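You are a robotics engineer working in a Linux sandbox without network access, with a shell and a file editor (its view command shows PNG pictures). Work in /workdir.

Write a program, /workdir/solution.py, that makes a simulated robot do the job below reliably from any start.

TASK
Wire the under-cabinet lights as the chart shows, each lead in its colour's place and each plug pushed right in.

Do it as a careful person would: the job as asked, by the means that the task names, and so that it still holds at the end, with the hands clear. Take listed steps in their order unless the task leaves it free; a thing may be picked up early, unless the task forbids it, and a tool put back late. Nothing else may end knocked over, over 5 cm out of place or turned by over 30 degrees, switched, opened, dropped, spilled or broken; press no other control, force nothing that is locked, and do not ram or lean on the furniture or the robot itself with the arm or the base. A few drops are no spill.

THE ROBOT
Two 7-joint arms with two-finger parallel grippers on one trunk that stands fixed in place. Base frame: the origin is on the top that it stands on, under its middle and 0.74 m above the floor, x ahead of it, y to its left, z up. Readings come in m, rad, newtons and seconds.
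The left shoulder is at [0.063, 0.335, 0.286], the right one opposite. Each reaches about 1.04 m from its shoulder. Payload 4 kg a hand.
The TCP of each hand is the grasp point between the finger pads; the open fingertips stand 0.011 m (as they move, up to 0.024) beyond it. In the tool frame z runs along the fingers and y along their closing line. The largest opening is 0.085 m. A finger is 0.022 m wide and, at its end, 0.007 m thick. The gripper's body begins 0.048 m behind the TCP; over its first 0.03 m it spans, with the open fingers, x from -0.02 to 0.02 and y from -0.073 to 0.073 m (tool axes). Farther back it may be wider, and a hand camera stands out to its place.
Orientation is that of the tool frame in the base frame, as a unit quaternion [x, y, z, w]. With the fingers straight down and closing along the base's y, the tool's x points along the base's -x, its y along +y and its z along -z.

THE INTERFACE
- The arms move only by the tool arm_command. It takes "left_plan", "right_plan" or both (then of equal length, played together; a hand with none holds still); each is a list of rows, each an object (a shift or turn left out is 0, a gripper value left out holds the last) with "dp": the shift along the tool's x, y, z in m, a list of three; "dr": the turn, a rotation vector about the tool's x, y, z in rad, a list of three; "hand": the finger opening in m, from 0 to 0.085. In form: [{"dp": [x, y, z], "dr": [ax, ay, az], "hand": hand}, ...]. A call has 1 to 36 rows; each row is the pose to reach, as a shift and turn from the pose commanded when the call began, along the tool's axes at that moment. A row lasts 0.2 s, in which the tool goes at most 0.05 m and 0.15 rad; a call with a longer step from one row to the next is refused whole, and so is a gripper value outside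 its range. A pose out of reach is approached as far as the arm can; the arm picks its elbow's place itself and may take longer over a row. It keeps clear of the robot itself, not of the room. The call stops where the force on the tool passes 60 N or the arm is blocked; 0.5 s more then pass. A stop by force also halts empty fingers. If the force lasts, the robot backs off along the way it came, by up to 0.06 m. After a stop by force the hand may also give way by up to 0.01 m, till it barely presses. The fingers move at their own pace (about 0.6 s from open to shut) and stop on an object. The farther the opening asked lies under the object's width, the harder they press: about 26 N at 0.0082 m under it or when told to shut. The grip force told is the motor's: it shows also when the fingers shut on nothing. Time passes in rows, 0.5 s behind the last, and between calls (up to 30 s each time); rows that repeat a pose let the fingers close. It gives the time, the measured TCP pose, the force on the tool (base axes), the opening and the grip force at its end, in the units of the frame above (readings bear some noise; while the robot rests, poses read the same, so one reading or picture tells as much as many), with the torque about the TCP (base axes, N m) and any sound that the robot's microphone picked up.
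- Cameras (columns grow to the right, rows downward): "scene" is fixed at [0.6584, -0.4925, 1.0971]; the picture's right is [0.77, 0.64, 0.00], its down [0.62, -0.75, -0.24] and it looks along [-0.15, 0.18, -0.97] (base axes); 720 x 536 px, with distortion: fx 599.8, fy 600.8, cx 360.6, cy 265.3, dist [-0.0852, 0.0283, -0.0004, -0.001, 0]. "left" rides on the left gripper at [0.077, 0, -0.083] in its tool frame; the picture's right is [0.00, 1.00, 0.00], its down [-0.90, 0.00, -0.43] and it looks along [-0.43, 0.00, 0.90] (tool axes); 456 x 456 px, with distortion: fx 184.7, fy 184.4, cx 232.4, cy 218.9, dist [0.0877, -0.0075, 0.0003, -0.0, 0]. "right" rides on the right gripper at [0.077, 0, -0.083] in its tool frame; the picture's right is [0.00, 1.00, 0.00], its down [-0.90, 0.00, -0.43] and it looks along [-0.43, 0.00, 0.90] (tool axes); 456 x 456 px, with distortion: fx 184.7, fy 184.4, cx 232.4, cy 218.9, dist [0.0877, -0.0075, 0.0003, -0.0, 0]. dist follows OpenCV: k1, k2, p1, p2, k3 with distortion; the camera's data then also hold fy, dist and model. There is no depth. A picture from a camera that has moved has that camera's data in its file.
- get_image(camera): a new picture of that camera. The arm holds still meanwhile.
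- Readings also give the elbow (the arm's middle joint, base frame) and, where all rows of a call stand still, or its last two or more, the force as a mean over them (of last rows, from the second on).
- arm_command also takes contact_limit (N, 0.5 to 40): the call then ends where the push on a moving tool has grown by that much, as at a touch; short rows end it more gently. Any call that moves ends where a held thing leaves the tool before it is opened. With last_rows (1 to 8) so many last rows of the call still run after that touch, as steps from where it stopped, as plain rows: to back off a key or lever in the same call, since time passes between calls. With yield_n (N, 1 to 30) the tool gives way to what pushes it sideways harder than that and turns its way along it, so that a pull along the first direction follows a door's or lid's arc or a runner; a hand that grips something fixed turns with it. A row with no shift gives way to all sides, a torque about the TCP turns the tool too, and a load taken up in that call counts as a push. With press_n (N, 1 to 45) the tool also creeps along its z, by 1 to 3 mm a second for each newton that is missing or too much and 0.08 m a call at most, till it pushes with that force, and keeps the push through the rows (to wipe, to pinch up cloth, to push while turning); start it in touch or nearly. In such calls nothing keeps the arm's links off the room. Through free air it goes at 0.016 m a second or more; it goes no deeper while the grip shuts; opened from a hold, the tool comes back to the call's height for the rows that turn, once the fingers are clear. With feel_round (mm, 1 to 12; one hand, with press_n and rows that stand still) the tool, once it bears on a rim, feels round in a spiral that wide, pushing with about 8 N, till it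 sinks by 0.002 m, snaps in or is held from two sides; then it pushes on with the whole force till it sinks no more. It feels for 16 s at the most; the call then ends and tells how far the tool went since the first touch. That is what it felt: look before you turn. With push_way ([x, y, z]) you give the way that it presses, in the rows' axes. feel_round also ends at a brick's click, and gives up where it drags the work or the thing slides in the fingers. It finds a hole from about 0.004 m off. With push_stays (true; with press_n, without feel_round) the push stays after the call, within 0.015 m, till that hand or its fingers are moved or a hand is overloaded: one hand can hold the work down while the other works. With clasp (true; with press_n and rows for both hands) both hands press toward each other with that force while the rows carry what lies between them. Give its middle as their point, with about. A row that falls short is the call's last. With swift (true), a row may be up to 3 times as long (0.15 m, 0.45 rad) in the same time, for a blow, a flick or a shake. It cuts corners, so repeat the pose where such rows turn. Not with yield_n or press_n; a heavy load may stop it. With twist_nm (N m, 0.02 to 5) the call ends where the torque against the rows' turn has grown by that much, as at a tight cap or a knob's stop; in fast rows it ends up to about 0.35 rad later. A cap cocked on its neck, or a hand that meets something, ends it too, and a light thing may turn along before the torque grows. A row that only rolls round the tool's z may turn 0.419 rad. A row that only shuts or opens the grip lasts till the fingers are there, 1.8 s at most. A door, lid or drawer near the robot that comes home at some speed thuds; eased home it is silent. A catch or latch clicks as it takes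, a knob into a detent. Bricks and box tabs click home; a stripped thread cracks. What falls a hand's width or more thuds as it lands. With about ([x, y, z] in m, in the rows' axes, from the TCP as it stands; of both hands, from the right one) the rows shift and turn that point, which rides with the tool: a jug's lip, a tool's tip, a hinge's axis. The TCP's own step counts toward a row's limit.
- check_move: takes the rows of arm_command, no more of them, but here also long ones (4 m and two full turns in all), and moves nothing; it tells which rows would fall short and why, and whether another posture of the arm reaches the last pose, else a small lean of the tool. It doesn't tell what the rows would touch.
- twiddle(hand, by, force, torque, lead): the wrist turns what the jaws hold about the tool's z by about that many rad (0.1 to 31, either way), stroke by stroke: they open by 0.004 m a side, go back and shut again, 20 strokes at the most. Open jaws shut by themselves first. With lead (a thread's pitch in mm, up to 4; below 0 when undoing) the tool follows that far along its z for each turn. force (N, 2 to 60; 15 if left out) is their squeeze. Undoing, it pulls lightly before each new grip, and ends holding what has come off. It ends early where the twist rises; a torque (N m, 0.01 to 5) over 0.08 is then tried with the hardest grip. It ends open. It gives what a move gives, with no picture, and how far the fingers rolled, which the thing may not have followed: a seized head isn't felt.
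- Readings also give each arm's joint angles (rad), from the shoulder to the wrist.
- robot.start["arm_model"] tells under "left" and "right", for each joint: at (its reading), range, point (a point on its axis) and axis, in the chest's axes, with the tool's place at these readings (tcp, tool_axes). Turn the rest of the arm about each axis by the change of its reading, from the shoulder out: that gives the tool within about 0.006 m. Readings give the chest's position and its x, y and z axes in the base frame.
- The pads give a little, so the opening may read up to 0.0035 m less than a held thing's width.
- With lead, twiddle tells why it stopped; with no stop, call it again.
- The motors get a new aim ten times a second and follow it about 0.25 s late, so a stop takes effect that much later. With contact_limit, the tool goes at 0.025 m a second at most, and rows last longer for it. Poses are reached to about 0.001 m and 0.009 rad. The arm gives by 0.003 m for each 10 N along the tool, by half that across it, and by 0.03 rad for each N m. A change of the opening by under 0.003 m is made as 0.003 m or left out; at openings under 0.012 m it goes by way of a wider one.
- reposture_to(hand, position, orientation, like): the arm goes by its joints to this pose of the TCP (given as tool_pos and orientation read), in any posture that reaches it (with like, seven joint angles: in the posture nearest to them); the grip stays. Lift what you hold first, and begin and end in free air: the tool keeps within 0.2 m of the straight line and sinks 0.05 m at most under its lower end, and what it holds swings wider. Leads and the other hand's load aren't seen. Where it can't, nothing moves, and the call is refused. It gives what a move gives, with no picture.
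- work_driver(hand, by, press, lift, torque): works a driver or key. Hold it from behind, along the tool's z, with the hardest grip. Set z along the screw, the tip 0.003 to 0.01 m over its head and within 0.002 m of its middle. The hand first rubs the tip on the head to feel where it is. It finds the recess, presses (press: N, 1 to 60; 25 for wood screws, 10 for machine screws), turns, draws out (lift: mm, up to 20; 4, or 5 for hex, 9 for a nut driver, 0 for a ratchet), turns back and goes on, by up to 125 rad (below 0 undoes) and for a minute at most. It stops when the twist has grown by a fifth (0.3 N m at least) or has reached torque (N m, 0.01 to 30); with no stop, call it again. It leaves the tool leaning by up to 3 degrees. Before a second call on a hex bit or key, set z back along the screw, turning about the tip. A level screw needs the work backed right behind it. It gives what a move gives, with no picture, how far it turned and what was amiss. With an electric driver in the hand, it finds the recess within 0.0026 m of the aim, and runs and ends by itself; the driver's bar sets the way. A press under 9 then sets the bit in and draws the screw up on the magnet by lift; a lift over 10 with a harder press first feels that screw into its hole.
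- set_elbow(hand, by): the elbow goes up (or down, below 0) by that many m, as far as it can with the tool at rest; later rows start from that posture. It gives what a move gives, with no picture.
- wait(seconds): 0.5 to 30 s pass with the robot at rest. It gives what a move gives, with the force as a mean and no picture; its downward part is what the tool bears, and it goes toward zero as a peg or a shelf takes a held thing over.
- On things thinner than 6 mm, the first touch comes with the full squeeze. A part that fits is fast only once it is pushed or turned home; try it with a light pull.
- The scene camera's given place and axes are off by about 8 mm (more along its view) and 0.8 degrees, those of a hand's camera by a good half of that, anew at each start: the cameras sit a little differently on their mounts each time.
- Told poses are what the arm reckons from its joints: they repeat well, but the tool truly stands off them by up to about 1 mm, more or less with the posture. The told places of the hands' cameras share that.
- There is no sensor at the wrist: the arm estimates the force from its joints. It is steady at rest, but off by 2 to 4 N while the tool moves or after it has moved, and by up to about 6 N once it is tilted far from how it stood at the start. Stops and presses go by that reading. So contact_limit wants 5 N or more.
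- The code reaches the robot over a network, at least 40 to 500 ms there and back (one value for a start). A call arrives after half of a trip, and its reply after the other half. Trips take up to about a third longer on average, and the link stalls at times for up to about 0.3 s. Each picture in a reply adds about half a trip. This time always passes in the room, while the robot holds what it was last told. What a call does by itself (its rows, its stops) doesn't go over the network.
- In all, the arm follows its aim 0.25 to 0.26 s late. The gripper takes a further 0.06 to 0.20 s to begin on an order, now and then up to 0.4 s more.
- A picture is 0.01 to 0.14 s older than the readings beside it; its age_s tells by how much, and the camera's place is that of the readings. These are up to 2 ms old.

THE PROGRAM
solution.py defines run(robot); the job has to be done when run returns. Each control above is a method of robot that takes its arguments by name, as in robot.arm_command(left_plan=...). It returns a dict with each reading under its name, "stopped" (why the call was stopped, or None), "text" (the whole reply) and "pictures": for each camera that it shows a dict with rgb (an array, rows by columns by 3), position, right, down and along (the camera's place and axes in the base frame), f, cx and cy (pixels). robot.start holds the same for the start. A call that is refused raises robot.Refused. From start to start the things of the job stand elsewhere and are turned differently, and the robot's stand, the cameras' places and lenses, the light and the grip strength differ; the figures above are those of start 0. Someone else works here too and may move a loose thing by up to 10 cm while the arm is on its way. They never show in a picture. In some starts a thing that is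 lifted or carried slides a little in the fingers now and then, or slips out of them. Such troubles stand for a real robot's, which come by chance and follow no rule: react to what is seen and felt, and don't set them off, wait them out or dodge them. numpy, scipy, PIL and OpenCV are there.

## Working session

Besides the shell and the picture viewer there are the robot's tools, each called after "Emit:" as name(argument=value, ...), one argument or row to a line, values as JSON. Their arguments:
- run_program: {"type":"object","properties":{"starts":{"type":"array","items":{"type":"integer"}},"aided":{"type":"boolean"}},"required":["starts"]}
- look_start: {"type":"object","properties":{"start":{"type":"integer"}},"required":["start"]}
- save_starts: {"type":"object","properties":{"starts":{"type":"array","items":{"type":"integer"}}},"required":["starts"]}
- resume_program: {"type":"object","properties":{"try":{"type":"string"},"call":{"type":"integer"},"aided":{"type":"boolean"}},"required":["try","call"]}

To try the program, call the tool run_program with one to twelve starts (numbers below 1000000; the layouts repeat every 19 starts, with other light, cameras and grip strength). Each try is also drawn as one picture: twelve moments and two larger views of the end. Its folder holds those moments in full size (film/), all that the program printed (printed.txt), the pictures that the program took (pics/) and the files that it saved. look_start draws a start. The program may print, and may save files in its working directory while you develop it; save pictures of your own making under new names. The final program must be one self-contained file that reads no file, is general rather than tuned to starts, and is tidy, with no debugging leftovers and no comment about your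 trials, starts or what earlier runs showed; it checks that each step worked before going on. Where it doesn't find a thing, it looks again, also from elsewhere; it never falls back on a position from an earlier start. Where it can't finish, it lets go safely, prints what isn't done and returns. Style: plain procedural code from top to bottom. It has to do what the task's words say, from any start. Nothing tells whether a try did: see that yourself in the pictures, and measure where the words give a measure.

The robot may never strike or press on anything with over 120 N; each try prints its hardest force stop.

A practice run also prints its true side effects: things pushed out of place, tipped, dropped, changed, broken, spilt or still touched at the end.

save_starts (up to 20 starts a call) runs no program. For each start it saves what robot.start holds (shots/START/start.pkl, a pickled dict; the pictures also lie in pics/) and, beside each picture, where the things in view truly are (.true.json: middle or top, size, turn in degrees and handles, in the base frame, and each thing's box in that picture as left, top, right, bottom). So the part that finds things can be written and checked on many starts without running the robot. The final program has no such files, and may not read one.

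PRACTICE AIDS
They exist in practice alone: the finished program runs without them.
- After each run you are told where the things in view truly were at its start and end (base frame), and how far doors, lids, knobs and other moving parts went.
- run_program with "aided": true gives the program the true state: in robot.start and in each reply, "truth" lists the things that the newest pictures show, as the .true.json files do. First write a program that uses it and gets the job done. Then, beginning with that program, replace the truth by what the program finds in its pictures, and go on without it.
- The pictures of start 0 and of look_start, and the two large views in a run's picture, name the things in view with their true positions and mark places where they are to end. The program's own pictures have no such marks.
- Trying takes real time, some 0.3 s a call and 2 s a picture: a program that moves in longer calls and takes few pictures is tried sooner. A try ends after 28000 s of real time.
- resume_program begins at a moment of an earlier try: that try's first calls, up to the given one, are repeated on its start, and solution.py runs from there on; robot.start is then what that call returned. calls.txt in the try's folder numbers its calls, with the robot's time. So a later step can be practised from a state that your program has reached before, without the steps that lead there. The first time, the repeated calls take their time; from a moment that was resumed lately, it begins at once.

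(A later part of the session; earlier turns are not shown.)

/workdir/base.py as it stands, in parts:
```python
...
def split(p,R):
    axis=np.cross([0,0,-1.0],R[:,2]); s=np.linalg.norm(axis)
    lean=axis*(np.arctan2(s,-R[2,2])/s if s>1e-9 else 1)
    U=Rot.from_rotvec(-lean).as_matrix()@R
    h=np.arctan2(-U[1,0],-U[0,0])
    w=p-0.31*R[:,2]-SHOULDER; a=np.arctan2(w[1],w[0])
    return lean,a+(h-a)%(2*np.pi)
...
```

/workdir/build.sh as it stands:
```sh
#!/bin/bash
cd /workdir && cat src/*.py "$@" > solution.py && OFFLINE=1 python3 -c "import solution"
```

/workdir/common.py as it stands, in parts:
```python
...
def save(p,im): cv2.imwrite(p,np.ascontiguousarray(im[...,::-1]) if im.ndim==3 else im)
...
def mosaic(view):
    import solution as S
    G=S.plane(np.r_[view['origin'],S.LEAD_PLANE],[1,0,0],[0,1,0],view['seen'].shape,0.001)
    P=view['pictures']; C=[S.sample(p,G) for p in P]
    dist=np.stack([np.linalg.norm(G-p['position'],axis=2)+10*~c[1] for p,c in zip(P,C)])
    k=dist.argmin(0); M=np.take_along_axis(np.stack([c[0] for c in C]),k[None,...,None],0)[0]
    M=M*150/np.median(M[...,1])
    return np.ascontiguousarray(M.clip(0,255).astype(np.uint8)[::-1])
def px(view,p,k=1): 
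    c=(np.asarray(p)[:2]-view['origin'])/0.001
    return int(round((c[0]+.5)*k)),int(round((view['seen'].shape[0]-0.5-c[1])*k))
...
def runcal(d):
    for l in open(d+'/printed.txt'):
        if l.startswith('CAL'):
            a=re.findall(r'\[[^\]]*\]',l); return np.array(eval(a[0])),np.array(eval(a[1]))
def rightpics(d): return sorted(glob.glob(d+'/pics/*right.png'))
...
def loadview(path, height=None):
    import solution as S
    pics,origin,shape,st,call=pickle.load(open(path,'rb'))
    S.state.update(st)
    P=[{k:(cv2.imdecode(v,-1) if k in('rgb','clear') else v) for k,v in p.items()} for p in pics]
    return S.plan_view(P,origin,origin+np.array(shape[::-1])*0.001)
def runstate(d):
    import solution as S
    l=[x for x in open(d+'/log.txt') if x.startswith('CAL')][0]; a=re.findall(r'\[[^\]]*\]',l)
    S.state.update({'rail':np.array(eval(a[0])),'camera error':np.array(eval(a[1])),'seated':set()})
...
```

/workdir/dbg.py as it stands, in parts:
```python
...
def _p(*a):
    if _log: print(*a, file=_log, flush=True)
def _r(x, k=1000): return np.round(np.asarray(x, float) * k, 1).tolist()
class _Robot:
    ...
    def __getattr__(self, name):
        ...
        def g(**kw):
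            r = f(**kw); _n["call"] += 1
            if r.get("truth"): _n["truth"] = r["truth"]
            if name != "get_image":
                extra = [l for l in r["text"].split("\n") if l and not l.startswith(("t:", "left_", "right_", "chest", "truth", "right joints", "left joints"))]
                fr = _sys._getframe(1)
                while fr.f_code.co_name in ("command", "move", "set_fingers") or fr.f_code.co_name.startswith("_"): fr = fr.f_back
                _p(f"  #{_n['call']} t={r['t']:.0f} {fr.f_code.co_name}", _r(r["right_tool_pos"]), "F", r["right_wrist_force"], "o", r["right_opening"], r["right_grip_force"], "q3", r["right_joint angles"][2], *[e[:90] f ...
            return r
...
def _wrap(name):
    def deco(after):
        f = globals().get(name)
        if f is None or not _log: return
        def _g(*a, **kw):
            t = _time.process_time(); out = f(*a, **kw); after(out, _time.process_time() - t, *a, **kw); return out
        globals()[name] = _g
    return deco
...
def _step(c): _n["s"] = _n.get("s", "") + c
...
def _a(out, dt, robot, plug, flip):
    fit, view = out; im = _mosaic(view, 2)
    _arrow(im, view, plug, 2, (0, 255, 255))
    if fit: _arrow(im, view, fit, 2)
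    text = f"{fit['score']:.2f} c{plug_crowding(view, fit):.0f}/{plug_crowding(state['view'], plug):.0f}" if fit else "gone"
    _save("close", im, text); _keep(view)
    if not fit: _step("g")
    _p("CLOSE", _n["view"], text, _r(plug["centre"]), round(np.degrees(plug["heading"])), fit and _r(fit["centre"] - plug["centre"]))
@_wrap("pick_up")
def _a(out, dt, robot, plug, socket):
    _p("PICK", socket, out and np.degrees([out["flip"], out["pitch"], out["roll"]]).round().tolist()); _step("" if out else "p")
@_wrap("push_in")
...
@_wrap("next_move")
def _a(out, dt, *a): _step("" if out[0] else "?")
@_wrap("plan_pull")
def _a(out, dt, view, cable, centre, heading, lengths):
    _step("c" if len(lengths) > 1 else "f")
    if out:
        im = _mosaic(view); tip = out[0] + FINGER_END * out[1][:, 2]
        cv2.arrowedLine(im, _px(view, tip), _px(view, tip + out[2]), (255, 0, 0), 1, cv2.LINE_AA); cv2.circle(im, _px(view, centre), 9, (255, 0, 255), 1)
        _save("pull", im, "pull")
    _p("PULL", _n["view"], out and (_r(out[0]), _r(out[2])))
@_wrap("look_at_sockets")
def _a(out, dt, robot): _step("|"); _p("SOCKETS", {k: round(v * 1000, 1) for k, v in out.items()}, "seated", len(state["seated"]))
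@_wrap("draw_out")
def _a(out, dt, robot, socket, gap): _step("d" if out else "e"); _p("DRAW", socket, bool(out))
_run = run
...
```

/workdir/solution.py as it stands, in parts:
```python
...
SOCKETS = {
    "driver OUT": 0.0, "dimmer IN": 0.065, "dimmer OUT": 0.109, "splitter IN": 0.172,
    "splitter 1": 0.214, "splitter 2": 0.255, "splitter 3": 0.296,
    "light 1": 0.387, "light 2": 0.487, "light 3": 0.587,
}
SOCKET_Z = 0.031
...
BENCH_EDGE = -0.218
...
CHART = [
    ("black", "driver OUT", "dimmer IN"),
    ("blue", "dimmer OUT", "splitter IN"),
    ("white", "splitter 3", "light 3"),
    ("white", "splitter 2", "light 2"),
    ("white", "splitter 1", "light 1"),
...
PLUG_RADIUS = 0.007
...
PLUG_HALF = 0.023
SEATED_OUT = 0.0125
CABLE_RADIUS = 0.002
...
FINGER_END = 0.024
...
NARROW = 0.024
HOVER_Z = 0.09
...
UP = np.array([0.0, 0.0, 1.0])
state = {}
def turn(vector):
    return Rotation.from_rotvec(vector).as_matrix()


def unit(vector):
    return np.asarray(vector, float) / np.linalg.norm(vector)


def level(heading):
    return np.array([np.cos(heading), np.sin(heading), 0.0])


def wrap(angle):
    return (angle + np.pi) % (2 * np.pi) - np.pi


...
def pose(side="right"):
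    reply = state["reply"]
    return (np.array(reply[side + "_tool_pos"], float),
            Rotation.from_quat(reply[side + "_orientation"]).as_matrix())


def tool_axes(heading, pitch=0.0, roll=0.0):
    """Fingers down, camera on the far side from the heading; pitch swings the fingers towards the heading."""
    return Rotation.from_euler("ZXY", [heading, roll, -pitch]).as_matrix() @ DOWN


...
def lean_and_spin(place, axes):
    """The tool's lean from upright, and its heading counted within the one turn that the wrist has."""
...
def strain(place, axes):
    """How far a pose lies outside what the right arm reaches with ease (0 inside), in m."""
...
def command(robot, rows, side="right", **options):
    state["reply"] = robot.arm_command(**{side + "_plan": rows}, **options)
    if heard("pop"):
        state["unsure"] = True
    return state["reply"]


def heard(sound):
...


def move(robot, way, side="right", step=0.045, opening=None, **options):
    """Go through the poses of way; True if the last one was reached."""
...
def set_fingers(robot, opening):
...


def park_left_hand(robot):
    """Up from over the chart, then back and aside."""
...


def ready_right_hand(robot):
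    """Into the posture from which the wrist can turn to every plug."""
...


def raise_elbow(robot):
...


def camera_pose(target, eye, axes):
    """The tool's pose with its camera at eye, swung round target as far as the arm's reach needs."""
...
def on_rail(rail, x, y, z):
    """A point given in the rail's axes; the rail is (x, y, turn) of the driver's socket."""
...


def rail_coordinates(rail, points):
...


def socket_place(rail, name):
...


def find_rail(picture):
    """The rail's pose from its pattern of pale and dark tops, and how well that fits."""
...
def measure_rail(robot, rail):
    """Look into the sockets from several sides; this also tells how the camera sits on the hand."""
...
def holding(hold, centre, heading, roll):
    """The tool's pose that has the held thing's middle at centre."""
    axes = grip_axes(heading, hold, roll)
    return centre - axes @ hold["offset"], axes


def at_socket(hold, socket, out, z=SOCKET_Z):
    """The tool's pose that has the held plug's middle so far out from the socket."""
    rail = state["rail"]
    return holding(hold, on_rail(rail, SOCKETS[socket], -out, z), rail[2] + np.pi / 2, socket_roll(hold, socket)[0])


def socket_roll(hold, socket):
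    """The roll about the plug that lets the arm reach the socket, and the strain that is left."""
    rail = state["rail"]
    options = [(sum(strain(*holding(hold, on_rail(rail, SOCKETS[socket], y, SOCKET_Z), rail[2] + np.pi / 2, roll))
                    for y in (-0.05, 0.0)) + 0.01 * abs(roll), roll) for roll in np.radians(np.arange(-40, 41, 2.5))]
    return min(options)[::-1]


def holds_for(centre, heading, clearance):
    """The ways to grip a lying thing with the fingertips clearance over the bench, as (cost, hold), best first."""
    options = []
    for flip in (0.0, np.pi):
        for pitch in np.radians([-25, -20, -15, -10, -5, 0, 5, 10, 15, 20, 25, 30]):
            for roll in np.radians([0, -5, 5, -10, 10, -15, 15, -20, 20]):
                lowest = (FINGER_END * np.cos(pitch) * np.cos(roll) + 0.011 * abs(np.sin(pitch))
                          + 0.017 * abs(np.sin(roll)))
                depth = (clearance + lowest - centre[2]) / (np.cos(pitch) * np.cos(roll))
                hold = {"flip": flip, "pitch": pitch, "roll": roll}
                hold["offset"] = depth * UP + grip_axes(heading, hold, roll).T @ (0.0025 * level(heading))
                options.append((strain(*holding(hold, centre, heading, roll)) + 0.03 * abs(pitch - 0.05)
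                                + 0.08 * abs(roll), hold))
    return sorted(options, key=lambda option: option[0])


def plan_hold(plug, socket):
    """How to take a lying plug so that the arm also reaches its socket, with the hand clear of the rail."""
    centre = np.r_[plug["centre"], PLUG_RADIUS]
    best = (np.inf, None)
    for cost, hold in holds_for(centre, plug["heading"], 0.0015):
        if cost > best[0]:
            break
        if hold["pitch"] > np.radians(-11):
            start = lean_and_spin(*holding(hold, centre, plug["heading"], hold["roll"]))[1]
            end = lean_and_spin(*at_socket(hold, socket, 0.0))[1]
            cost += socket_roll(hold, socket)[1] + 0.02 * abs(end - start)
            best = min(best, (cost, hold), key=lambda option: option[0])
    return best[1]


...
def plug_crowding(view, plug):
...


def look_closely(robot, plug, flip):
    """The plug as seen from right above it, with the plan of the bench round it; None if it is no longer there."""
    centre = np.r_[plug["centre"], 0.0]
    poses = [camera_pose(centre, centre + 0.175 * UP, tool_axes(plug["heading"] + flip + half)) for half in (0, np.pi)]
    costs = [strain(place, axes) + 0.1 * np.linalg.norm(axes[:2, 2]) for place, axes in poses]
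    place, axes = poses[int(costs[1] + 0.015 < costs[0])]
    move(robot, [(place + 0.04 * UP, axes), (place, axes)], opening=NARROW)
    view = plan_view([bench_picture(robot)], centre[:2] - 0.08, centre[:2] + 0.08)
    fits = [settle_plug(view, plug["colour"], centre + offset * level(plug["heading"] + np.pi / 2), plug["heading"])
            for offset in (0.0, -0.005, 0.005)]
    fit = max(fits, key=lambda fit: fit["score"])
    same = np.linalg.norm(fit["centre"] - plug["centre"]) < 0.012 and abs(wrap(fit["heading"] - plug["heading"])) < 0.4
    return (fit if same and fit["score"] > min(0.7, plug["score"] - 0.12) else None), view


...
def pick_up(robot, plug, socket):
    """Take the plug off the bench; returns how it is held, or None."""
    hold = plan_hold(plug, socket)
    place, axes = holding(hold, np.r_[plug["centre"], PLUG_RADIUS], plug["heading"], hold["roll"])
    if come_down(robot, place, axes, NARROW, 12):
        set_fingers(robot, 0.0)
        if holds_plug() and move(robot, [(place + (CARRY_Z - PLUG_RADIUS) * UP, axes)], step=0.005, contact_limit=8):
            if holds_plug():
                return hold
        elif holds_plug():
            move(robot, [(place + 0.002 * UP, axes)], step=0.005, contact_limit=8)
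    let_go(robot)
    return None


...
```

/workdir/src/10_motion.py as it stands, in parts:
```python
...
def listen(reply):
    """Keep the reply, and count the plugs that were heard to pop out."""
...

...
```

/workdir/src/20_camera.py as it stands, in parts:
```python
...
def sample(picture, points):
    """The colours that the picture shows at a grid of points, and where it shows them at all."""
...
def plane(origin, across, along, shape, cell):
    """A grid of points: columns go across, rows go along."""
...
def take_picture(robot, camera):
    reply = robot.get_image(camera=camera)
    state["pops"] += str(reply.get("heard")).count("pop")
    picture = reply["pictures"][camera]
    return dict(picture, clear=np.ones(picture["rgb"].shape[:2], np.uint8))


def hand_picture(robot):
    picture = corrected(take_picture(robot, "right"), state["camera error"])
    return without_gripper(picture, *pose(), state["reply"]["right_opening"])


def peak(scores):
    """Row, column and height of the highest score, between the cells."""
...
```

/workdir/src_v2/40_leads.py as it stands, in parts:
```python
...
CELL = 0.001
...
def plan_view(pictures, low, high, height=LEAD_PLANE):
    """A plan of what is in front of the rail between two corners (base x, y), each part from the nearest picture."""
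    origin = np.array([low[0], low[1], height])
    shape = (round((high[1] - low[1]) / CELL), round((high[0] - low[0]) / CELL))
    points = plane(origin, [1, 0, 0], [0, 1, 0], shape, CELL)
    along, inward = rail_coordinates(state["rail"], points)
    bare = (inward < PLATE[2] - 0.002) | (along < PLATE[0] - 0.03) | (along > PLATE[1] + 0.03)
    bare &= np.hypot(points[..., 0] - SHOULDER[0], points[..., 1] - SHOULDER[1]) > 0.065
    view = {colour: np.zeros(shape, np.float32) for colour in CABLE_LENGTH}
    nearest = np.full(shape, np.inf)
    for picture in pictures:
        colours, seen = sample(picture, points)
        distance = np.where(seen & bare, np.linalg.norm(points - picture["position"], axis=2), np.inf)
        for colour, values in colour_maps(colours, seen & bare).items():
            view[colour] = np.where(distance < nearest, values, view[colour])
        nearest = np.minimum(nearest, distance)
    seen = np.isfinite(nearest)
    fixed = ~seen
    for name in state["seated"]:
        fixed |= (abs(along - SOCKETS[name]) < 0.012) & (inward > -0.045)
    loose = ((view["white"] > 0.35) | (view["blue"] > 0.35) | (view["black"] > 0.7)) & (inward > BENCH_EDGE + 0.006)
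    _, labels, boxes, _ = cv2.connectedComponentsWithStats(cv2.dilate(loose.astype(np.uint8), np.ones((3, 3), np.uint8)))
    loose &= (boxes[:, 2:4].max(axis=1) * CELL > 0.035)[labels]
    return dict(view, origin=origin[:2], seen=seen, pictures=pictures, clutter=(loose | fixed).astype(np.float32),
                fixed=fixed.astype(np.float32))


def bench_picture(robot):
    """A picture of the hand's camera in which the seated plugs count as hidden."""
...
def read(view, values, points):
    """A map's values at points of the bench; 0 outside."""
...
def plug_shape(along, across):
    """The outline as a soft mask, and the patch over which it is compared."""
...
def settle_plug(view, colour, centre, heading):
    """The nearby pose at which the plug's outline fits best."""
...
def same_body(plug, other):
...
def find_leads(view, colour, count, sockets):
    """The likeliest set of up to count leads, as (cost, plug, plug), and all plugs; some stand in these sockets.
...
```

```bash
cd /workdir && python3 - <<'E'
p='src/20_camera.py'; s=open(p).read()
s=s.replace('''    reply = robot.get_image(camera=camera)
    state["pops"] += str(reply.get("heard")).count("pop")
    picture = reply["pictures"][camera]
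''','''    picture = listen(robot.get_image(camera=camera))["pictures"][camera]
''')
open(p,'w').write(s)
p='src/40_leads.py'; s=open(p).read()
s=s.replace('''    return dict(view, origin=origin[:2], seen=seen, pictures=pictures, clutter=(loose | fixed).astype(np.float32),
                fixed=fixed.astype(np.float32))
''','''    bulky = cv2.morphologyEx(loose.astype(np.uint8), cv2.MORPH_OPEN, cv2.getStructuringElement(cv2.MORPH_ELLIPSE, (11, 11)))
    return dict(view, origin=origin[:2], seen=seen, pictures=pictures, fixed=fixed.astype(np.float32),
                clutter=(loose | fixed).astype(np.float32), bulky=(bulky | fixed).astype(np.float32))
''')
open(p,'w').write(s)
E
cat > src/50_handle.py <<'E'
# ---------------------------------------------------------------- taking a plug off the bench

CARRY_Z = 0.058
CROWDED = 120.0
FIRM_DEPTH = 0.0212


def grip_axes(heading, hold, roll):
    return tool_axes(heading, hold["pitch"], roll) @ turn(UP * hold["flip"])


def holding(hold, centre, heading, roll):
    """The tool's pose that has the held thing's middle at centre."""
    axes = grip_axes(heading, hold, roll)
    return centre - axes @ hold["offset"], axes


def at_socket(hold, socket, out, z=SOCKET_Z):
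    """The tool's pose that has the held plug's middle so far out from the socket."""
    rail = state["rail"]
    return holding(hold, on_rail(rail, SOCKETS[socket], -out, z), rail[2] + np.pi / 2, socket_roll(hold, socket)[0])


def socket_roll(hold, socket):
    """The roll about the plug that lets the arm reach the socket, and the strain that is left."""
    rail = state["rail"]
    options = [(sum(strain(*holding(hold, on_rail(rail, SOCKETS[socket], y, SOCKET_Z), rail[2] + np.pi / 2, roll))
                    for y in (-0.05, 0.0)) + 0.01 * abs(roll), roll) for roll in np.radians(np.arange(-40, 41, 2.5))]
    return min(options)[::-1]


def holds_for(centre, heading, clearance):
    """The ways to grip a lying thing with the fingertips clearance over the bench, as (cost, hold), best first."""
    options = []
    for flip in (0.0, np.pi):
        for pitch in np.radians([-25, -20, -15, -10, -5, 0, 5, 10, 15, 20, 25, 30]):
            for roll in np.radians([0, -5, 5, -10, 10, -15, 15, -20, 20]):
                lowest = (FINGER_END * np.cos(pitch) * np.cos(roll) + 0.011 * abs(np.sin(pitch))
                          + 0.017 * abs(np.sin(roll)))
                depth = (clearance + lowest - centre[2]) / (np.cos(pitch) * np.cos(roll))
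                hold = {"flip": flip, "pitch": pitch, "roll": roll}
                hold["offset"] = depth * UP + grip_axes(heading, hold, roll).T @ (0.0025 * level(heading))
                options.append((strain(*holding(hold, centre, heading, roll)) + 0.03 * abs(pitch - 0.03)
                                + 0.08 * abs(roll), hold))
    return sorted(options, key=lambda option: option[0])


def plan_hold(plug, socket):
    """How to take a lying plug so that the arm also reaches its socket, with the hand clear of the rail."""
    centre = np.r_[plug["centre"], PLUG_RADIUS]
    best = (np.inf, None)
    for cost, hold in holds_for(centre, plug["heading"], 0.0015):
        if cost > best[0]:
            break
        if hold["pitch"] > np.radians(-11):
            start = lean_and_spin(*holding(hold, centre, plug["heading"], hold["roll"]))[1]
            end = lean_and_spin(*at_socket(hold, socket, 0.0))[1]
            cost += socket_roll(hold, socket)[1] + 0.02 * abs(end - start)
            best = min(best, (cost, hold), key=lambda option: option[0])
    return best[1]


def area(view, values, centre, heading, along, across):
    """How much (mm2) a map shows in a rectangle, whose bounds are given in mm from a lying thing."""
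    ahead, aside = np.mgrid[min(along):max(along) + 0.1, min(across):max(across) + 0.1].reshape(2, -1) * 0.001
    return read(view, values, centre + np.outer(ahead, level(heading)[:2])
                + np.outer(aside, level(heading + np.pi / 2)[:2])).sum()


def plan_grip(view, plug):
    """Where the fingers find most room: how crowded that is, how far back along the plug, and their two gaps."""
    def covered(kind, along, across):
        return area(view, view[kind], plug["centre"], plug["heading"], along, across)

    ends = [covered("clutter", along, (5, 9)) + covered("clutter", along, (-5, -9)) for along in ((16, 21), (-17, -22))]
    options = []
    for back in (0, 4):
        along = (-14 - back, 9 - back)
        fingers = [min((covered("clutter", along, (10 * side, (15 + gap) * side))
                        + 4 * covered("bulky", along, (10 * side, (15 + gap) * side))
                        + 0.1 * covered("fixed", along, (15 * side, (35 + gap) * side)) - gap, gap)
                       for gap in (2, 4)) for side in (1, -1)]
        (left, left_gap), (right, right_gap) = fingers
        options.append((left + right + 2 * min(left, right) + 6 * min(ends) + 4 * back + 16,
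                        0.001 * back, 0.001 * left_gap, 0.001 * right_gap))
    return min(options)


def look_closely(robot, plug, flip):
    """The plug as seen from right above it, with the plan of the bench round it; None if it is no longer there."""
    centre = np.r_[plug["centre"], 0.0]
    poses = [camera_pose(centre, centre + 0.175 * UP, tool_axes(plug["heading"] + flip + half)) for half in (0, np.pi)]
    costs = [strain(place, axes) + 0.1 * np.linalg.norm(axes[:2, 2]) for place, axes in poses]
    place, axes = poses[int(costs[1] + 0.015 < costs[0])]
    move(robot, [(place + 0.04 * UP, axes), (place, axes)], opening=NARROW)
    view = plan_view([bench_picture(robot)], centre[:2] - 0.08, centre[:2] + 0.08)
    fits = [settle_plug(view, plug["colour"], centre + offset * level(plug["heading"] + np.pi / 2), plug["heading"])
            for offset in (0.0, -0.005, 0.005)]
    fit = max(fits, key=lambda fit: fit["score"])
    same = np.linalg.norm(fit["centre"] - plug["centre"]) < 0.012 and abs(wrap(fit["heading"] - plug["heading"])) < 0.4
    return (fit if same and fit["score"] > min(0.7, plug["score"] - 0.12) else None), view


def holds_plug():
    return 0.0115 < state["reply"]["right_opening"] < 0.0155


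def come_down(robot, place, axes, opening, limit):
    """Lower the open fingers to a pose, gently; True if they get there, or as near as a cable under them allows."""
    if move(robot, [(place + 0.07 * UP, axes), (place + 0.05 * UP, axes)], step=0.03, opening=opening):
        move(robot, [(place, axes)], step=0.005, contact_limit=limit)
    short = np.linalg.norm(pose()[0] - place)
    if 0.0015 < short < 0.005:
        move(robot, [(np.r_[place[:2], pose()[0][2] - 0.0007], axes)])
    return short < 0.005


def let_go(robot, opening=NARROW):
    set_fingers(robot, opening)
    place, axes = pose()
    clear = place - 0.03 * axes[:, 2]
    move(robot, [(clear, axes), (np.r_[clear[:2], max(clear[2], HOVER_Z + 0.02)], axes)], step=0.025)


def pick_up(robot, view, plug, socket):
    """Take the plug off the bench; returns how it is held, or None."""
    _, back, left, right = plan_grip(view, plug)
    hold = plan_hold(plug, socket)
    centre, heading = np.r_[plug["centre"], PLUG_RADIUS], plug["heading"]
    shift = (left - right) / 2 * level(heading + np.pi / 2) - back * level(heading)
    place, axes = holding(hold, centre + shift, heading, hold["roll"])
    opening = 2 * PLUG_RADIUS + left + right
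    if come_down(robot, place, axes, opening, 12):
        set_fingers(robot, 0.0)
        place = pose()[0]
        hold["offset"] = axes.T @ (centre - place) * [1, 0, 1]
        if holds_plug() and move(robot, [(place + (CARRY_Z - PLUG_RADIUS) * UP, axes)], step=0.005, contact_limit=8):
            if holds_plug():
                return hold
        elif holds_plug():
            move(robot, [(place + 0.002 * UP, axes)], step=0.005, contact_limit=8)
    let_go(robot, opening)
    return None


def put_down(robot, hold, near):
    """Lay the held plug on a free patch of the bench near a point, where it can be taken again with an upright hand."""
    rail, view = state["rail"], state["view"]
    place, axes = pose()
    closing = axes @ turn(-UP * hold["flip"])[:, 1]
    heading = np.arctan2(-closing[0], closing[1])
    x, y = rail_coordinates(rail, place + axes @ hold["offset"])
    if y > -0.045:
        move(robot, [(place - (y + 0.05) * level(rail[2] + np.pi / 2), axes)], step=0.005, contact_limit=20)
    upright = dict(hold, pitch=0.0)
    spots = [on_rail(rail, x + aside, -out, PLUG_RADIUS + 0.002)
             for aside in np.arange(-0.08, 0.081, 0.01) for out in np.arange(0.05, 0.161, 0.01)]
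    spot = min(spots, key=lambda spot: area(view, view["clutter"], spot[:2], heading, (-24, 24), (-24, 24))
               + 1000 * np.linalg.norm(spot[:2] - near[:2]) + 3000 * strain(*holding(upright, spot, heading, 0.0)))
    roll = min(np.radians(np.arange(-40, 41, 5)), key=lambda r: strain(*holding(hold, spot, heading, r)) + 0.01 * abs(r))
    place, axes = holding(hold, spot + 0.017 * abs(np.sin(roll)) * UP, heading, roll)
    move(robot, [(place + 0.04 * UP, axes), (place, axes)], step=0.01, contact_limit=10)
    let_go(robot)


# ---------------------------------------------------------------- pushing a plug in

def carry(robot, hold, socket):
    """Bring the held plug in front of its socket; where its cable is caught, go back a little and try higher up."""
    for height in (CARRY_Z, CARRY_Z + 0.04):
        start = pose()
        way = [at_socket(hold, socket, out, z) for out, z in ((0.05, height), (0.045, height), (0.04, SOCKET_Z))]
        if move(robot, way, step=0.012, contact_limit=10) or not holds_plug():
            return holds_plug()
        place, axes = pose()
        back = start[0] - place
        move(robot, [(np.r_[(place + back * min(1.0, 0.04 / np.linalg.norm(back)))[:2], start[0][2]], axes)],
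             step=0.012, contact_limit=10)
    return False


def rock_home(robot, hold, socket, angles=(0, 6, 12, 18, 6, -6, -12)):
    """Push a plug whose pin is in the socket, tipping it up and down (degrees) till it clicks."""
    rail = state["rail"]
    across, inward = level(rail[2]), level(rail[2] + np.pi / 2)
    tipped = 0.0
    for angle in np.radians(angles):
        if not holds_plug() or hold["pitch"] + angle < np.radians(-16):
            break
        place, axes = pose()
        force = np.array(state["reply"]["right_wrist_force"])
        ease = 0.00015 * (force @ across) * across + 0.0003 * force[2] * UP
        rows = [{"dp": (share * axes.T @ ease).tolist(), "dr": (share * (angle - tipped) * axes.T @ across).tolist()}
                for share in (1 / 3, 2 / 3, 1, 1, 1, 1, 1, 1)]
        command(robot, rows, press_n=24, push_way=(axes.T @ inward).tolist(),
                about=(axes.T @ (socket_place(rail, socket) - place)).tolist())
        state["aim"]["right"] = None
        tipped = angle
        if heard("snap"):
            return True
    return False


def pin_is_in(hold):
    place, axes = pose()
    return rail_coordinates(state["rail"], place + axes @ hold["offset"])[1] > 0.0015 - PLUG_HALF


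def push_in(robot, hold, socket):
    """Feel for the socket with the held plug and push till it clicks."""
    place, axes = at_socket(hold, socket, PLUG_HALF + 0.005)
    move(robot, [(place, axes)], step=0.005, contact_limit=8)
    inward = axes.T @ level(state["rail"][2] + np.pi / 2)
    command(robot, [{}] * 8, press_n=26, feel_round=5, push_way=inward.tolist())
    state["aim"]["right"] = None
    return bool(heard("snap")) or (pin_is_in(hold) and rock_home(robot, hold, socket))


def plug_in(robot, hold, socket):
    """Take the held plug to its socket and push it home, or else lay it down again; the hand ends clear."""
    start = pose()[0]
    if carry(robot, hold, socket):
        start = pose()[0]
        if push_in(robot, hold, socket):
            state["seated"].add(socket)
        elif pin_is_in(hold) or not holds_plug():
            state["doubtful"].add(socket)
    if holds_plug() and socket not in state["seated"] | state["doubtful"]:
        put_down(robot, hold, start)
    else:
        let_go(robot)


# ---------------------------------------------------------------- freeing a plug

def plan_pull(view, plug, lengths, avoid):
    """Where to pinch a plug's cable, away from the points to avoid, and the shift that brings the plug to a free patch."""
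    rail, cable, centre, heading = state["rail"], plug["cable"], plug["centre"], plug["heading"]
    own = np.zeros(view["seen"].shape, np.uint8)
    line = np.vstack([centre + np.outer([0.011, -0.011], level(heading)[:2]), centre + PLUG_HALF * level(heading)[:2], cable])
    cells = np.rint((line - view["origin"]) / CELL).astype(np.int32)
    cv2.polylines(own, [cells[:2]], False, 1, 18)
    cv2.polylines(own, [cells[2:4]], False, 1, 10)
    cv2.polylines(own, [cells[3:40]], False, 1, 7)
    foreign = np.max([view[colour] for colour in ("white", "blue") if colour != plug["colour"]], axis=0) > 0.5
    others = np.maximum(view["clutter"] * np.maximum(1 - own, foreign), view["fixed"])
    pinches = []
    for index in range(min(30, len(cable) - 3)):
        ahead = (cable[index - 3] if index > 2 else centre) - cable[index + 2]
        way = np.arctan2(ahead[1], ahead[0])
        cost = (2 * area(view, others, cable[index], way, (-12, 12), (-8, 8))
                + area(view, others, cable[index], way, (-12, 12), (-15, 15)) + 2.0 * index
                + sum(100 for point in avoid if np.linalg.norm(point - cable[index]) < 0.012)
                + 1e4 * max(0.0, BENCH_EDGE + 0.015 - rail_coordinates(rail, cable[index])[1]))
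        pinches.append((cost, index, way))
    options = []
    for cost, index, way in sorted(pinches)[:5]:
        point = np.r_[cable[index], CABLE_RADIUS]
        effort, hold = holds_for(point, way, 0.0)[0]
        place, axes = holding(hold, point, way, hold["roll"])
        for length in lengths:
            for swerve in np.radians(np.arange(-105, 106, 15)):
                shift = -length * level(way + swerve)
                outs = [-rail_coordinates(rail, spot + shift[:2])[1] for spot in (centre, cable[index])]
                stray = sum(max(0.0, 0.045 - out, out + BENCH_EDGE + 0.04) for out in outs)
                options.append((cost + 0.6 * area(view, others, centre + shift[:2], heading, (-22, 20), (-23, 23))
                                + 3000 * (stray + strain(place + shift, axes)) + 1000 * effort
                                + 10 * swerve ** 2 + 200 * length, place, axes, shift))
    return min(options, key=lambda option: option[0])[1:] if options else None


def pull_cable(robot, view, plug, lengths, lift):
    """Draw a plug to a free patch of the bench by its cable."""
    plan = plan_pull(view, plug, lengths, state["pinched"])
    if plan is None:
        return
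    place, axes, shift = plan
    point = (place + FINGER_END * axes[:, 2])[:2]
    state["pinched"].append(point)
    opening = 2 * CABLE_RADIUS + 0.011
    come_down(robot, place - 0.003 * UP, axes, opening, 7)
    touch = pose()[0]
    if np.linalg.norm(touch - place) < 0.005:
        move(robot, [(touch + 0.001 * UP, axes)])
        by_boot = np.linalg.norm(point - plug["cable"][0]) < 0.014
        if 0.001 < set_fingers(robot, 0.0) < (0.008 if by_boot else 0.0055):
            start = touch + 0.25 * shift + lift * UP
            move(robot, [(start, axes), (start + 0.6 * shift, axes), (touch + shift + 0.005 * UP, axes)],
                 step=0.005, contact_limit=8)
    let_go(robot, opening)


def fetch_end(robot, view, plug):
    """Draw in the far end of a plug's cable that is out of sight, over the bench's edge or under something."""
    off = np.nonzero(rail_coordinates(state["rail"], plug["cable"])[1] < BENCH_EDGE)[0]
    cable = plug["cable"][:off[0] if len(off) else None][::-1]
    if len(cable) > 20:
        ahead = cable[0] - cable[3]
        end = dict(plug, cable=cable[:-12], centre=cable[0] + PLUG_HALF * unit(ahead), heading=np.arctan2(ahead[1], ahead[0]))
        pull_cable(robot, view, end, (0.11,), 0.06)


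# ---------------------------------------------------------------- checking the sockets

def plug_gap(picture, socket):
    """By how much the plug in this socket stands out further than a seated one; infinite if none is seen."""
    rail, cell = state["rail"], 0.0005
    along, across = np.mgrid[-0.026:-0.003:cell, -0.0105:0.0106:cell]
    corner = on_rail(rail, SOCKETS[socket] - 0.0145, -0.051, SOCKET_Z)
    colours, _ = sample(picture, plane(corner, level(rail[2]), level(rail[2] + np.pi / 2), (77, 59), cell))
    white = any(colour == "white" and socket in names for colour, *names in CHART)
    shade = colours[..., 2].copy() if white else -colours[..., 0]
    row, _, score = peak(cv2.matchTemplate(shade, plug_shape(along, across)[0].astype(np.float32), cv2.TM_CCOEFF_NORMED))
    return 0.051 - row * cell + along[0, 0] - SEATED_OUT if score > 0.6 else np.inf


def look_at_sockets(robot):
    """The gap of each plug that was put into a socket."""
    rail = state["rail"]
    used = state["seated"] | state["doubtful"]
    gaps = {}
    for first, last in ((7, 8), (9, 9), (3, 6), (0, 2)):
        names = list(SOCKETS)[first:last + 1]
        if used & set(names):
            target = on_rail(rail, np.mean([SOCKETS[name] for name in names]), -0.02, SOCKET_Z)
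            move(robot, [camera_pose(target, target + 0.15 * UP, tool_axes(rail[2] - np.pi / 2))], opening=NARROW)
            picture = hand_picture(robot)
            gaps.update({name: plug_gap(picture, name) for name in names if name in used})
    return gaps


def reseat(robot, socket, gap, only_press):
    """Grip the plug that stands in this socket and push it home; True if it was loose or missing.

    One that won't click is drawn out and put in anew, unless it is only to be pressed."""
    holds = [{"flip": flip, "pitch": 0.0, "offset": np.array([-0.003 * np.cos(flip), 0.0, 0.013])} for flip in (0.0, np.pi)]
    hold = min(holds, key=lambda hold: socket_roll(hold, socket)[1] + 0.003 * hold["flip"])
    out = SEATED_OUT + (np.clip(gap, 0.0, 0.01) if np.isfinite(gap) else 0.004)
    loose = False
    if come_down(robot, *at_socket(hold, socket, out), NARROW, 10):
        set_fingers(robot, 0.0)
        if rock_home(robot, hold, socket, [0]) or (not only_press and rock_home(robot, hold, socket, [6, 12, 0, -6, 0])):
            state["seated"].add(socket)
            loose = True
        elif state["reply"]["right_opening"] < 0.0115:
            state["seated"].discard(socket)
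            loose = True
        elif holds_plug() and not only_press:
            pops = state["pops"]
            state["seated"].discard(socket)
            move(robot, [at_socket(hold, socket, 0.04)], step=0.004, contact_limit=25)
            loose, state["pops"] = state["pops"] == pops, pops
            plug_in(robot, hold, socket)
            return loose
    let_go(robot)
    return loose


def check_sockets(robot):
    """Look at the sockets and seat each plug that is not surely right in; each pop that was heard has to be traced."""
    gaps = look_at_sockets(robot)
    pops, doubtful = state["pops"], state["doubtful"]
    state.update(pops=0, doubtful=set())
    for socket in sorted(gaps, key=lambda socket: -gaps[socket]):
        if socket in doubtful:
            reseat(robot, socket, gaps[socket], False)
        elif gaps[socket] > 0.002 or pops > 0:
            pops -= reseat(robot, socket, gaps[socket], gaps[socket] <= 0.002)


E
cat > src/90_run.py <<'E'
# ---------------------------------------------------------------- the job

def survey(robot, anchor, again):
    """A plan of the bench in front of the rail, with one picture right over the socket anchor; or from elsewhere."""
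    rail = state["rail"]
    aside, out, height = ((0.0, 0.095, 0.26), (0.07, 0.08, 0.30), (-0.05, 0.05, 0.21))[again % 3]
    stations = SOCKETS[anchor] + aside + 0.85 * height * np.arange(-4, 5)
    stations = np.unique(np.clip([x for x in stations if -0.12 < x < 0.74], -0.02, 0.64))
    if pose()[0][0] > on_rail(rail, 0.3, 0, 0)[0]:
        stations = stations[::-1]
    pictures = []
    for x in stations:
        target = on_rail(rail, x, -out, 0.0)
        move(robot, [camera_pose(target, target + height * UP, tool_axes(rail[2] - np.pi / 2))], opening=NARROW)
        if len(pictures) == 1:
            raise_elbow(robot)
        pictures.append(bench_picture(robot))
    state["view"] = plan_view(pictures, rail[:2] + [-0.22, -0.26], rail[:2] + [0.78, 0.02])
    return state["view"]


def first_move(lead, left_socket, right_socket):
    """The plug to start with and its socket, such that the loop opens and the other plug stays on the bench."""
    _, left, right = lead
    ahead = level(left["heading"]) + level(right["heading"])
    if np.cross(ahead, np.r_[left["centre"] - right["centre"], 0.0])[2] < 0:
        left, right = right, left
    return (left, left_socket) if ahead[0] > 0 and left["colour"] != "white" else (right, right_socket)


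def next_move(view, colour, left_socket, right_socket):
    """The plug to take next for this line of the chart and its socket.

    Where it isn't found: the plug at the lead's other end, if there is one, and None."""
    lines = [names for shade, *names in CHART if shade == colour and not set(names) <= state["seated"]]
    leads, plugs = find_leads(view, colour, len(lines), [name for names in lines for name in names
                                                         if name in state["seated"]])
    trusted = [lead for lead in leads if lead[0] < (35 if len(leads) == len(lines) else 18)]
    spare = [plug for plug in plugs if "socket" not in plug and plug["score"] > 0.8
             and not any(same_body(plug, other) for lead in trusted for other in lead[1:])]
    for seated, socket in ((left_socket, right_socket), (right_socket, left_socket)):
        if seated in state["seated"]:
            found = [lead[2] for lead in trusted if lead[1].get("socket") == seated] + (spare if len(lines) == 1 else [])
            return (found[0], socket) if found else (next(plug for plug in plugs if plug.get("socket") == seated), None)
    moves = [first_move(lead, left_socket, right_socket) for lead in trusted if "socket" not in lead[1]]
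    moves = moves or [(plug, right_socket) for plug in spare]
    return min(moves, default=(None, None), key=lambda move: lead_cost(view, *move, left_socket, right_socket))


def lead_cost(view, plug, socket, left_socket, right_socket):
    if ORDER == "O":
        tip = on_rail(state["rail"], (SOCKETS[left_socket] + SOCKETS[right_socket]) / 2, -0.15, 0.0)
        return np.linalg.norm(plug["cable"].mean(axis=0) - tip[:2])
    return 0.0003 * min(plan_grip(view, plug)[0], 200) + np.linalg.norm(
        (plug["centre"] - socket_place(state["rail"], socket)[:2]) * [1, 2])


ORDER = "C"


def wire(robot, colour, left_socket, right_socket):
    """Join two sockets by a lead of this colour, one plug after the other, looking anew after each step."""
    misses, pulls, regrips, failed_at = 0, 0, 0, None
    for _ in range(10):
        if state["pops"] or state["doubtful"]:
            check_sockets(robot)
        if {left_socket, right_socket} <= state["seated"] or misses > 3:
            return
        view = survey(robot, left_socket if left_socket in state["seated"] else right_socket, misses)
        plug, socket = next_move(view, colour, left_socket, right_socket)
        if socket is None:
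            misses += 1
            if misses > 1 and plug is not None:
                fetch_end(robot, view, plug)
            continue
        fit, close_view = look_closely(robot, plug, plan_hold(plug, socket)["flip"])
        if fit is None:
            misses += 1
            continue
        stuck = failed_at is not None and np.linalg.norm(fit["centre"] - failed_at) < 0.01
        if stuck or plan_grip(close_view, fit)[0] > CROWDED * (1 + pulls ** 2):
            pull_cable(robot, view, plug, (0.03, 0.045, 0.06, 0.08), 0.02)
            pulls, failed_at = pulls + 1, None
            continue
        hold = pick_up(robot, close_view, fit, socket)
        failed_at = None if hold else fit["centre"]
        if hold and hold["offset"][2] > FIRM_DEPTH and regrips < 2:
            put_down(robot, hold, fit["centre"])
            regrips += 1
        elif hold:
            plug_in(robot, hold, socket)
            misses, pulls, regrips, state["pinched"] = 0, 0, 0, []


def run(robot):
    state.update(reply=robot.start, aim={}, seated=set(), doubtful=set(), pops=0, pinched=[])
    park_left_hand(robot)
    ready_right_hand(robot)
    rail, score = find_rail(take_picture(robot, "scene"))
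    state["rail"], state["camera error"], good = measure_rail(robot, rail)
    for _ in range(4):
        for line in CHART:
            wire(robot, *line)
        check_sockets(robot)
        if len(state["seated"]) == len(SOCKETS) and not state["pops"]:
            break
    print("not plugged in:", [name for name in SOCKETS if name not in state["seated"]])
E
python3 - <<'E'
p='/workdir/dbg.py'; s=open(p).read()
s=s.replace('''            if r.get("truth")''','''            if r.get("t", 0) > 1500: raise RuntimeError("time cap")
            if r.get("truth")''')
s=s.replace('''text = f"{fit['score']:.2f} c{plug_crowding(view, fit):.0f}/{plug_crowding(state['view'], plug):.0f}" if fit else "gone"''','''text = f"{fit['score']:.2f} c{plan_grip(view, fit)[0]:.0f}/{plan_grip(state['view'], plug)[0]:.0f} {_r(plan_grip(view, fit)[1:])}" if fit else "gone"''')
s=s.replace('''def _a(out, dt, robot, plug, socket):
    _p("PICK", socket, out and np.degrees([out["flip"], out["pitch"], out["roll"]]).round().tolist()); _step("" if out else "p")''','''def _a(out, dt, robot, view, plug, socket):
    _p("PICK", socket, out and (np.degrees([out["flip"], out["pitch"], out["roll"]]).round().tolist(), _r(out["offset"]))); _step("" if out else "p")
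@_wrap("put_down")
def _a(out, dt, *a): _p("PUTDOWN"); _step("v")
@_wrap("carry")
def _a(out, dt, *a): _step("" if out else "h")
@_wrap("rock_home")
def _a(out, dt, *a): _step("R" if out else "r")''')
s=s.replace('''_step("" if out[0] else "?")''','''_step("" if out[1] else "?")''')
s=s.replace('''def _a(out, dt, view, cable, centre, heading, lengths):
''','''def _a(out, dt, view, plug, lengths, avoid):
    centre = plug["centre"]
''')
s=s.replace('''@_wrap("draw_out")
def _a(out, dt, robot, socket, gap): _step("d" if out else "e"); _p("DRAW", socket, bool(out))''','''@_wrap("reseat")
def _a(out, dt, robot, socket, gap, only): _step("d" if out else "e"); _p("RESEAT", socket, gap, only, out, socket in state["seated"])''')
s=s.replace('''_step("|"); _p("SOCKETS", {k: round(v * 1000, 1) for k, v in out.items()}, "seated", len(state["seated"]))''','''_step("|"); _p("SOCKETS", {k: round(float(v) * 1000, 1) for k, v in out.items()}, "seated", len(state["seated"]), "pops", state["pops"], state["doubtful"])''')
s=s.replace('''"set_fingers") or''','''"set_fingers", "listen") or''')
open(p,'w').write(s)
E
./build.sh dbg.py && cat > t_g.py <<'E'
from common import *
import solution as S, sys
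ims=[]
for d in sorted(glob.glob('runs/013_*')):
    L=open(d+'/log.txt').read().split('\n')
    for l in L:
        if l.startswith('SOCKETS'): break
        if l.startswith('CLOSE') and 'gone' not in l:
            n=int(l.split()[1]); old=float(l.split()[3][1:].split('/')[0])
            v=loadview(f'{d}/v{n:02d}.pkl'); a=re.findall(r'\[[^\]]*\]',l); c=(np.array(eval(a[0]))+eval(a[1]))/1000; h=np.radians(int(l.split(']')[1].split()[0]))
            col=[x for x in L if x.startswith(f'LEADS {n-1} ')][0].split()[2]
            p=S.settle_plug(v,col,c,h); g=S.plan_grip(v,p)
            if g[0]<20 and old<10: continue
            im=cv2.resize(mosaic(v)[35:125,35:125],None,fx=2,fy=2,interpolation=cv2.INTER_CUBIC)
            cv2.putText(im,f"{d[-2:]}:{n} {old:.0f}>{g[0]:.0f}",(2,12),0,0.45,(255,0,0) if g[0]>120 else (0,0,255),1)
            cv2.putText(im,f"{g[1]*1000:.0f} {g[2]*1000:.0f} {g[3]*1000:.0f} {p['score']:.2f}",(2,175),0,0.45,(0,0,255),1); ims.append(im)
while len(ims)%10: ims.append(ims[0]*0)
save('v/a.png',np.vstack([np.hstack(ims[k:k+10]) for k in range(0,len(ims),10)]))
E
python3 t_g.py
```

```text
(no output)
```

View /workdir/v/a.png

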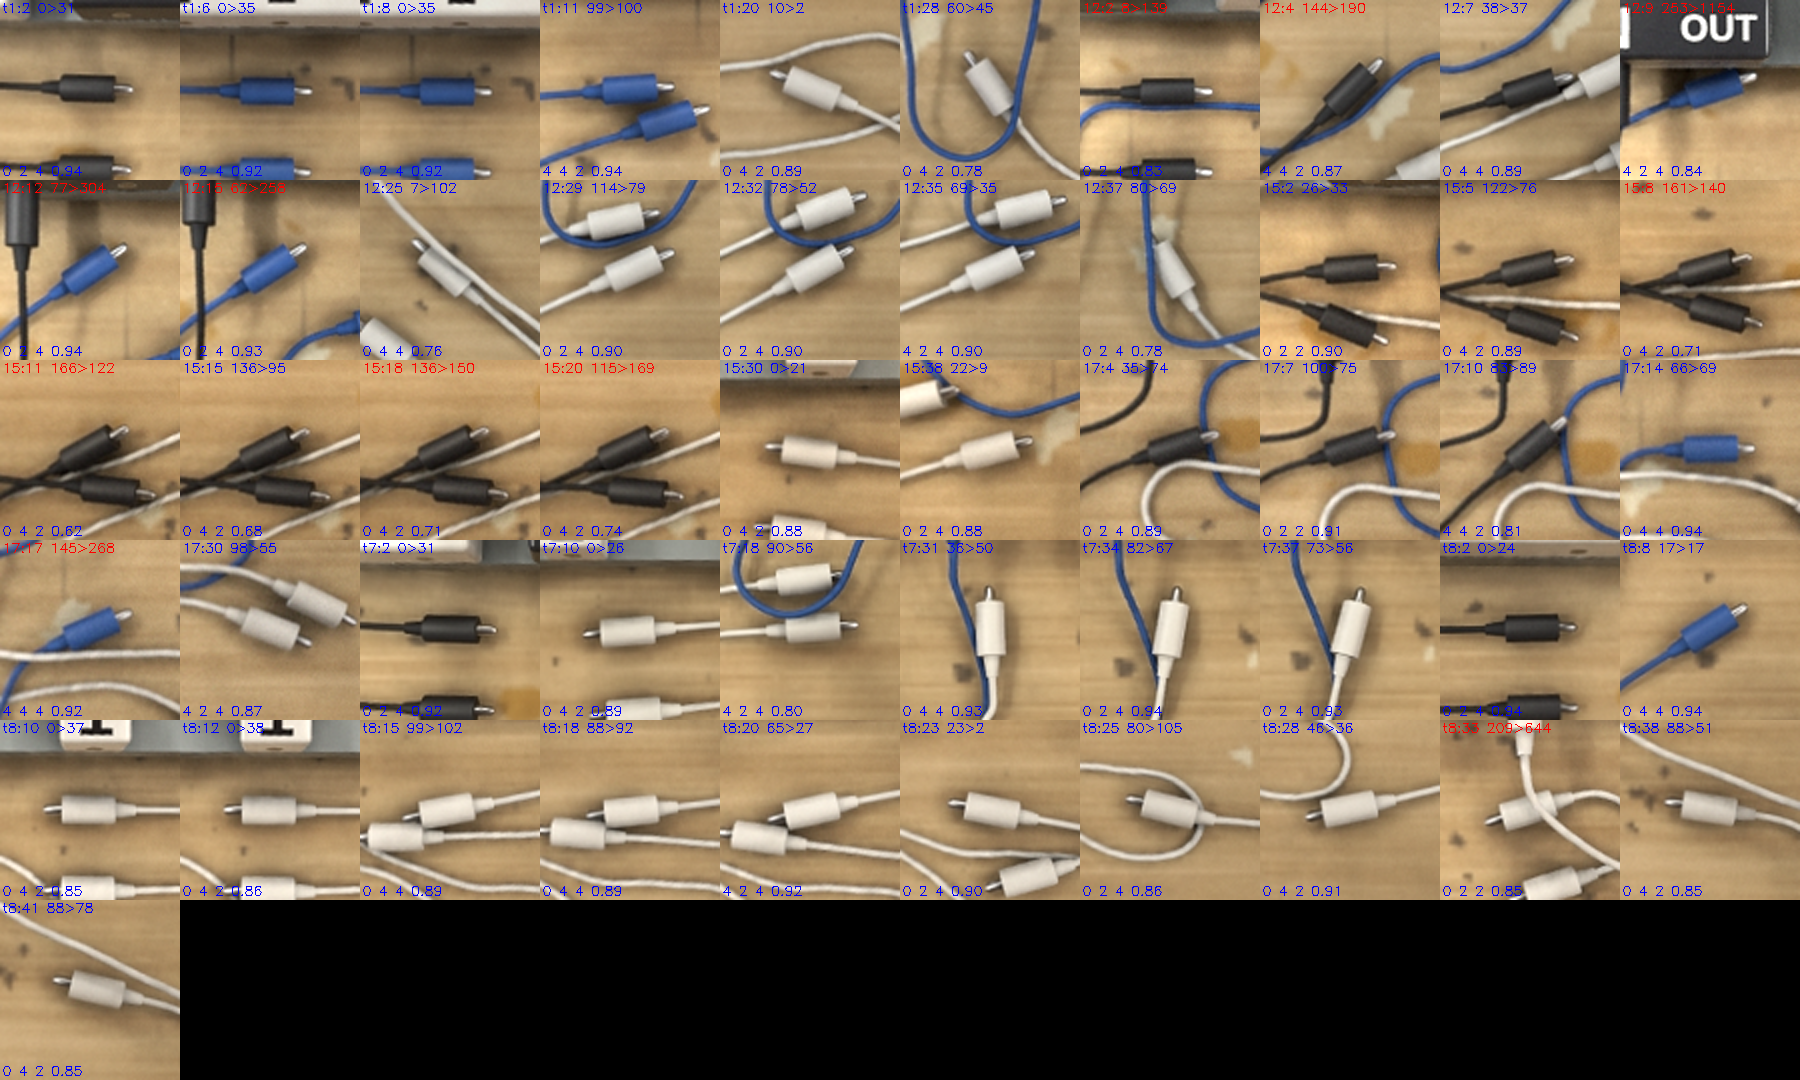

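```bash
cd /workdir && python3 - <<'E'
p='src/40_leads.py'; s=open(p).read()
s=s.replace('''    fixed = ~seen
    for name in state["seated"]:
        fixed |= (abs(along - SOCKETS[name]) < 0.012) & (inward > -0.045)
''','''    fixed = ~bare
    for name in state["seated"]:
        fixed |= (abs(along - SOCKETS[name]) < 0.01) & (inward > -0.04)
''')
open(p,'w').write(s)
E
./build.sh dbg.py && cat > t_p.py <<'E'
from common import *
import solution as S, sys, time
ims=[]
for d in sorted(glob.glob('runs/013_*')):
    L=open(d+'/log.txt').read().split('\n')
    for i,l in enumerate(L):
        if l.startswith('SOCKETS'): break
        if l.startswith('PULL') and i and len(ims)<24:
            n=int(l.split()[1]); cl=[x for x in L if x.startswith(f'CLOSE {n-1} ')]
            if not cl: continue
            a=re.findall(r'\[[^\]]*\]',cl[0]); c=np.array(eval(a[0]))/1000
            ld=[x for x in L if x.startswith(f'LEADS {n-2} ')][0]; col=ld.split()[2]; cnt=int(ld.split()[3]); socks=eval(re.findall(r'\[[^\]]*\]',ld)[0])
            v=loadview(f'{d}/v{n-2:02d}.pkl'); leads,plugs=S.find_leads(v,col,cnt,socks)
            p=min([q for l_ in leads for q in l_[1:]]+plugs,key=lambda q:np.linalg.norm(q['centre']-c))
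            t=time.time(); place,axes,shift=S.plan_pull(v,p,(0.03,0.045,0.06,0.08),[]); t=time.time()-t
            im=mosaic(v); tip=place+S.FINGER_END*axes[:,2]
            for sg in (-1,1): cv2.line(im,px(v,tip+sg*0.011*axes[:,1]-0.011*axes[:,0]),px(v,tip+sg*0.011*axes[:,1]+0.011*axes[:,0]),(0,255,0),2)
            cv2.arrowedLine(im,px(v,p['centre']),px(v,p['centre']+shift[:2]),(255,0,0),1,cv2.LINE_AA)
            im=cv2.copyMakeBorder(im,150,150,150,150,0); x,y=px(v,p['centre']); im=np.ascontiguousarray(im[y+40:y+260,x+10:x+290])
            cv2.putText(im,f"{d[-2:]}:{n} {t:.1f}s",(2,12),0,0.45,(0,0,255),1); ims.append(im)
while len(ims)%6: ims.append(ims[0]*0)
save('v/a.png',np.vstack([np.hstack(ims[k:k+6]) for k in range(0,len(ims),6)]))
E
python3 t_p.py
```

```text
(no output)
```

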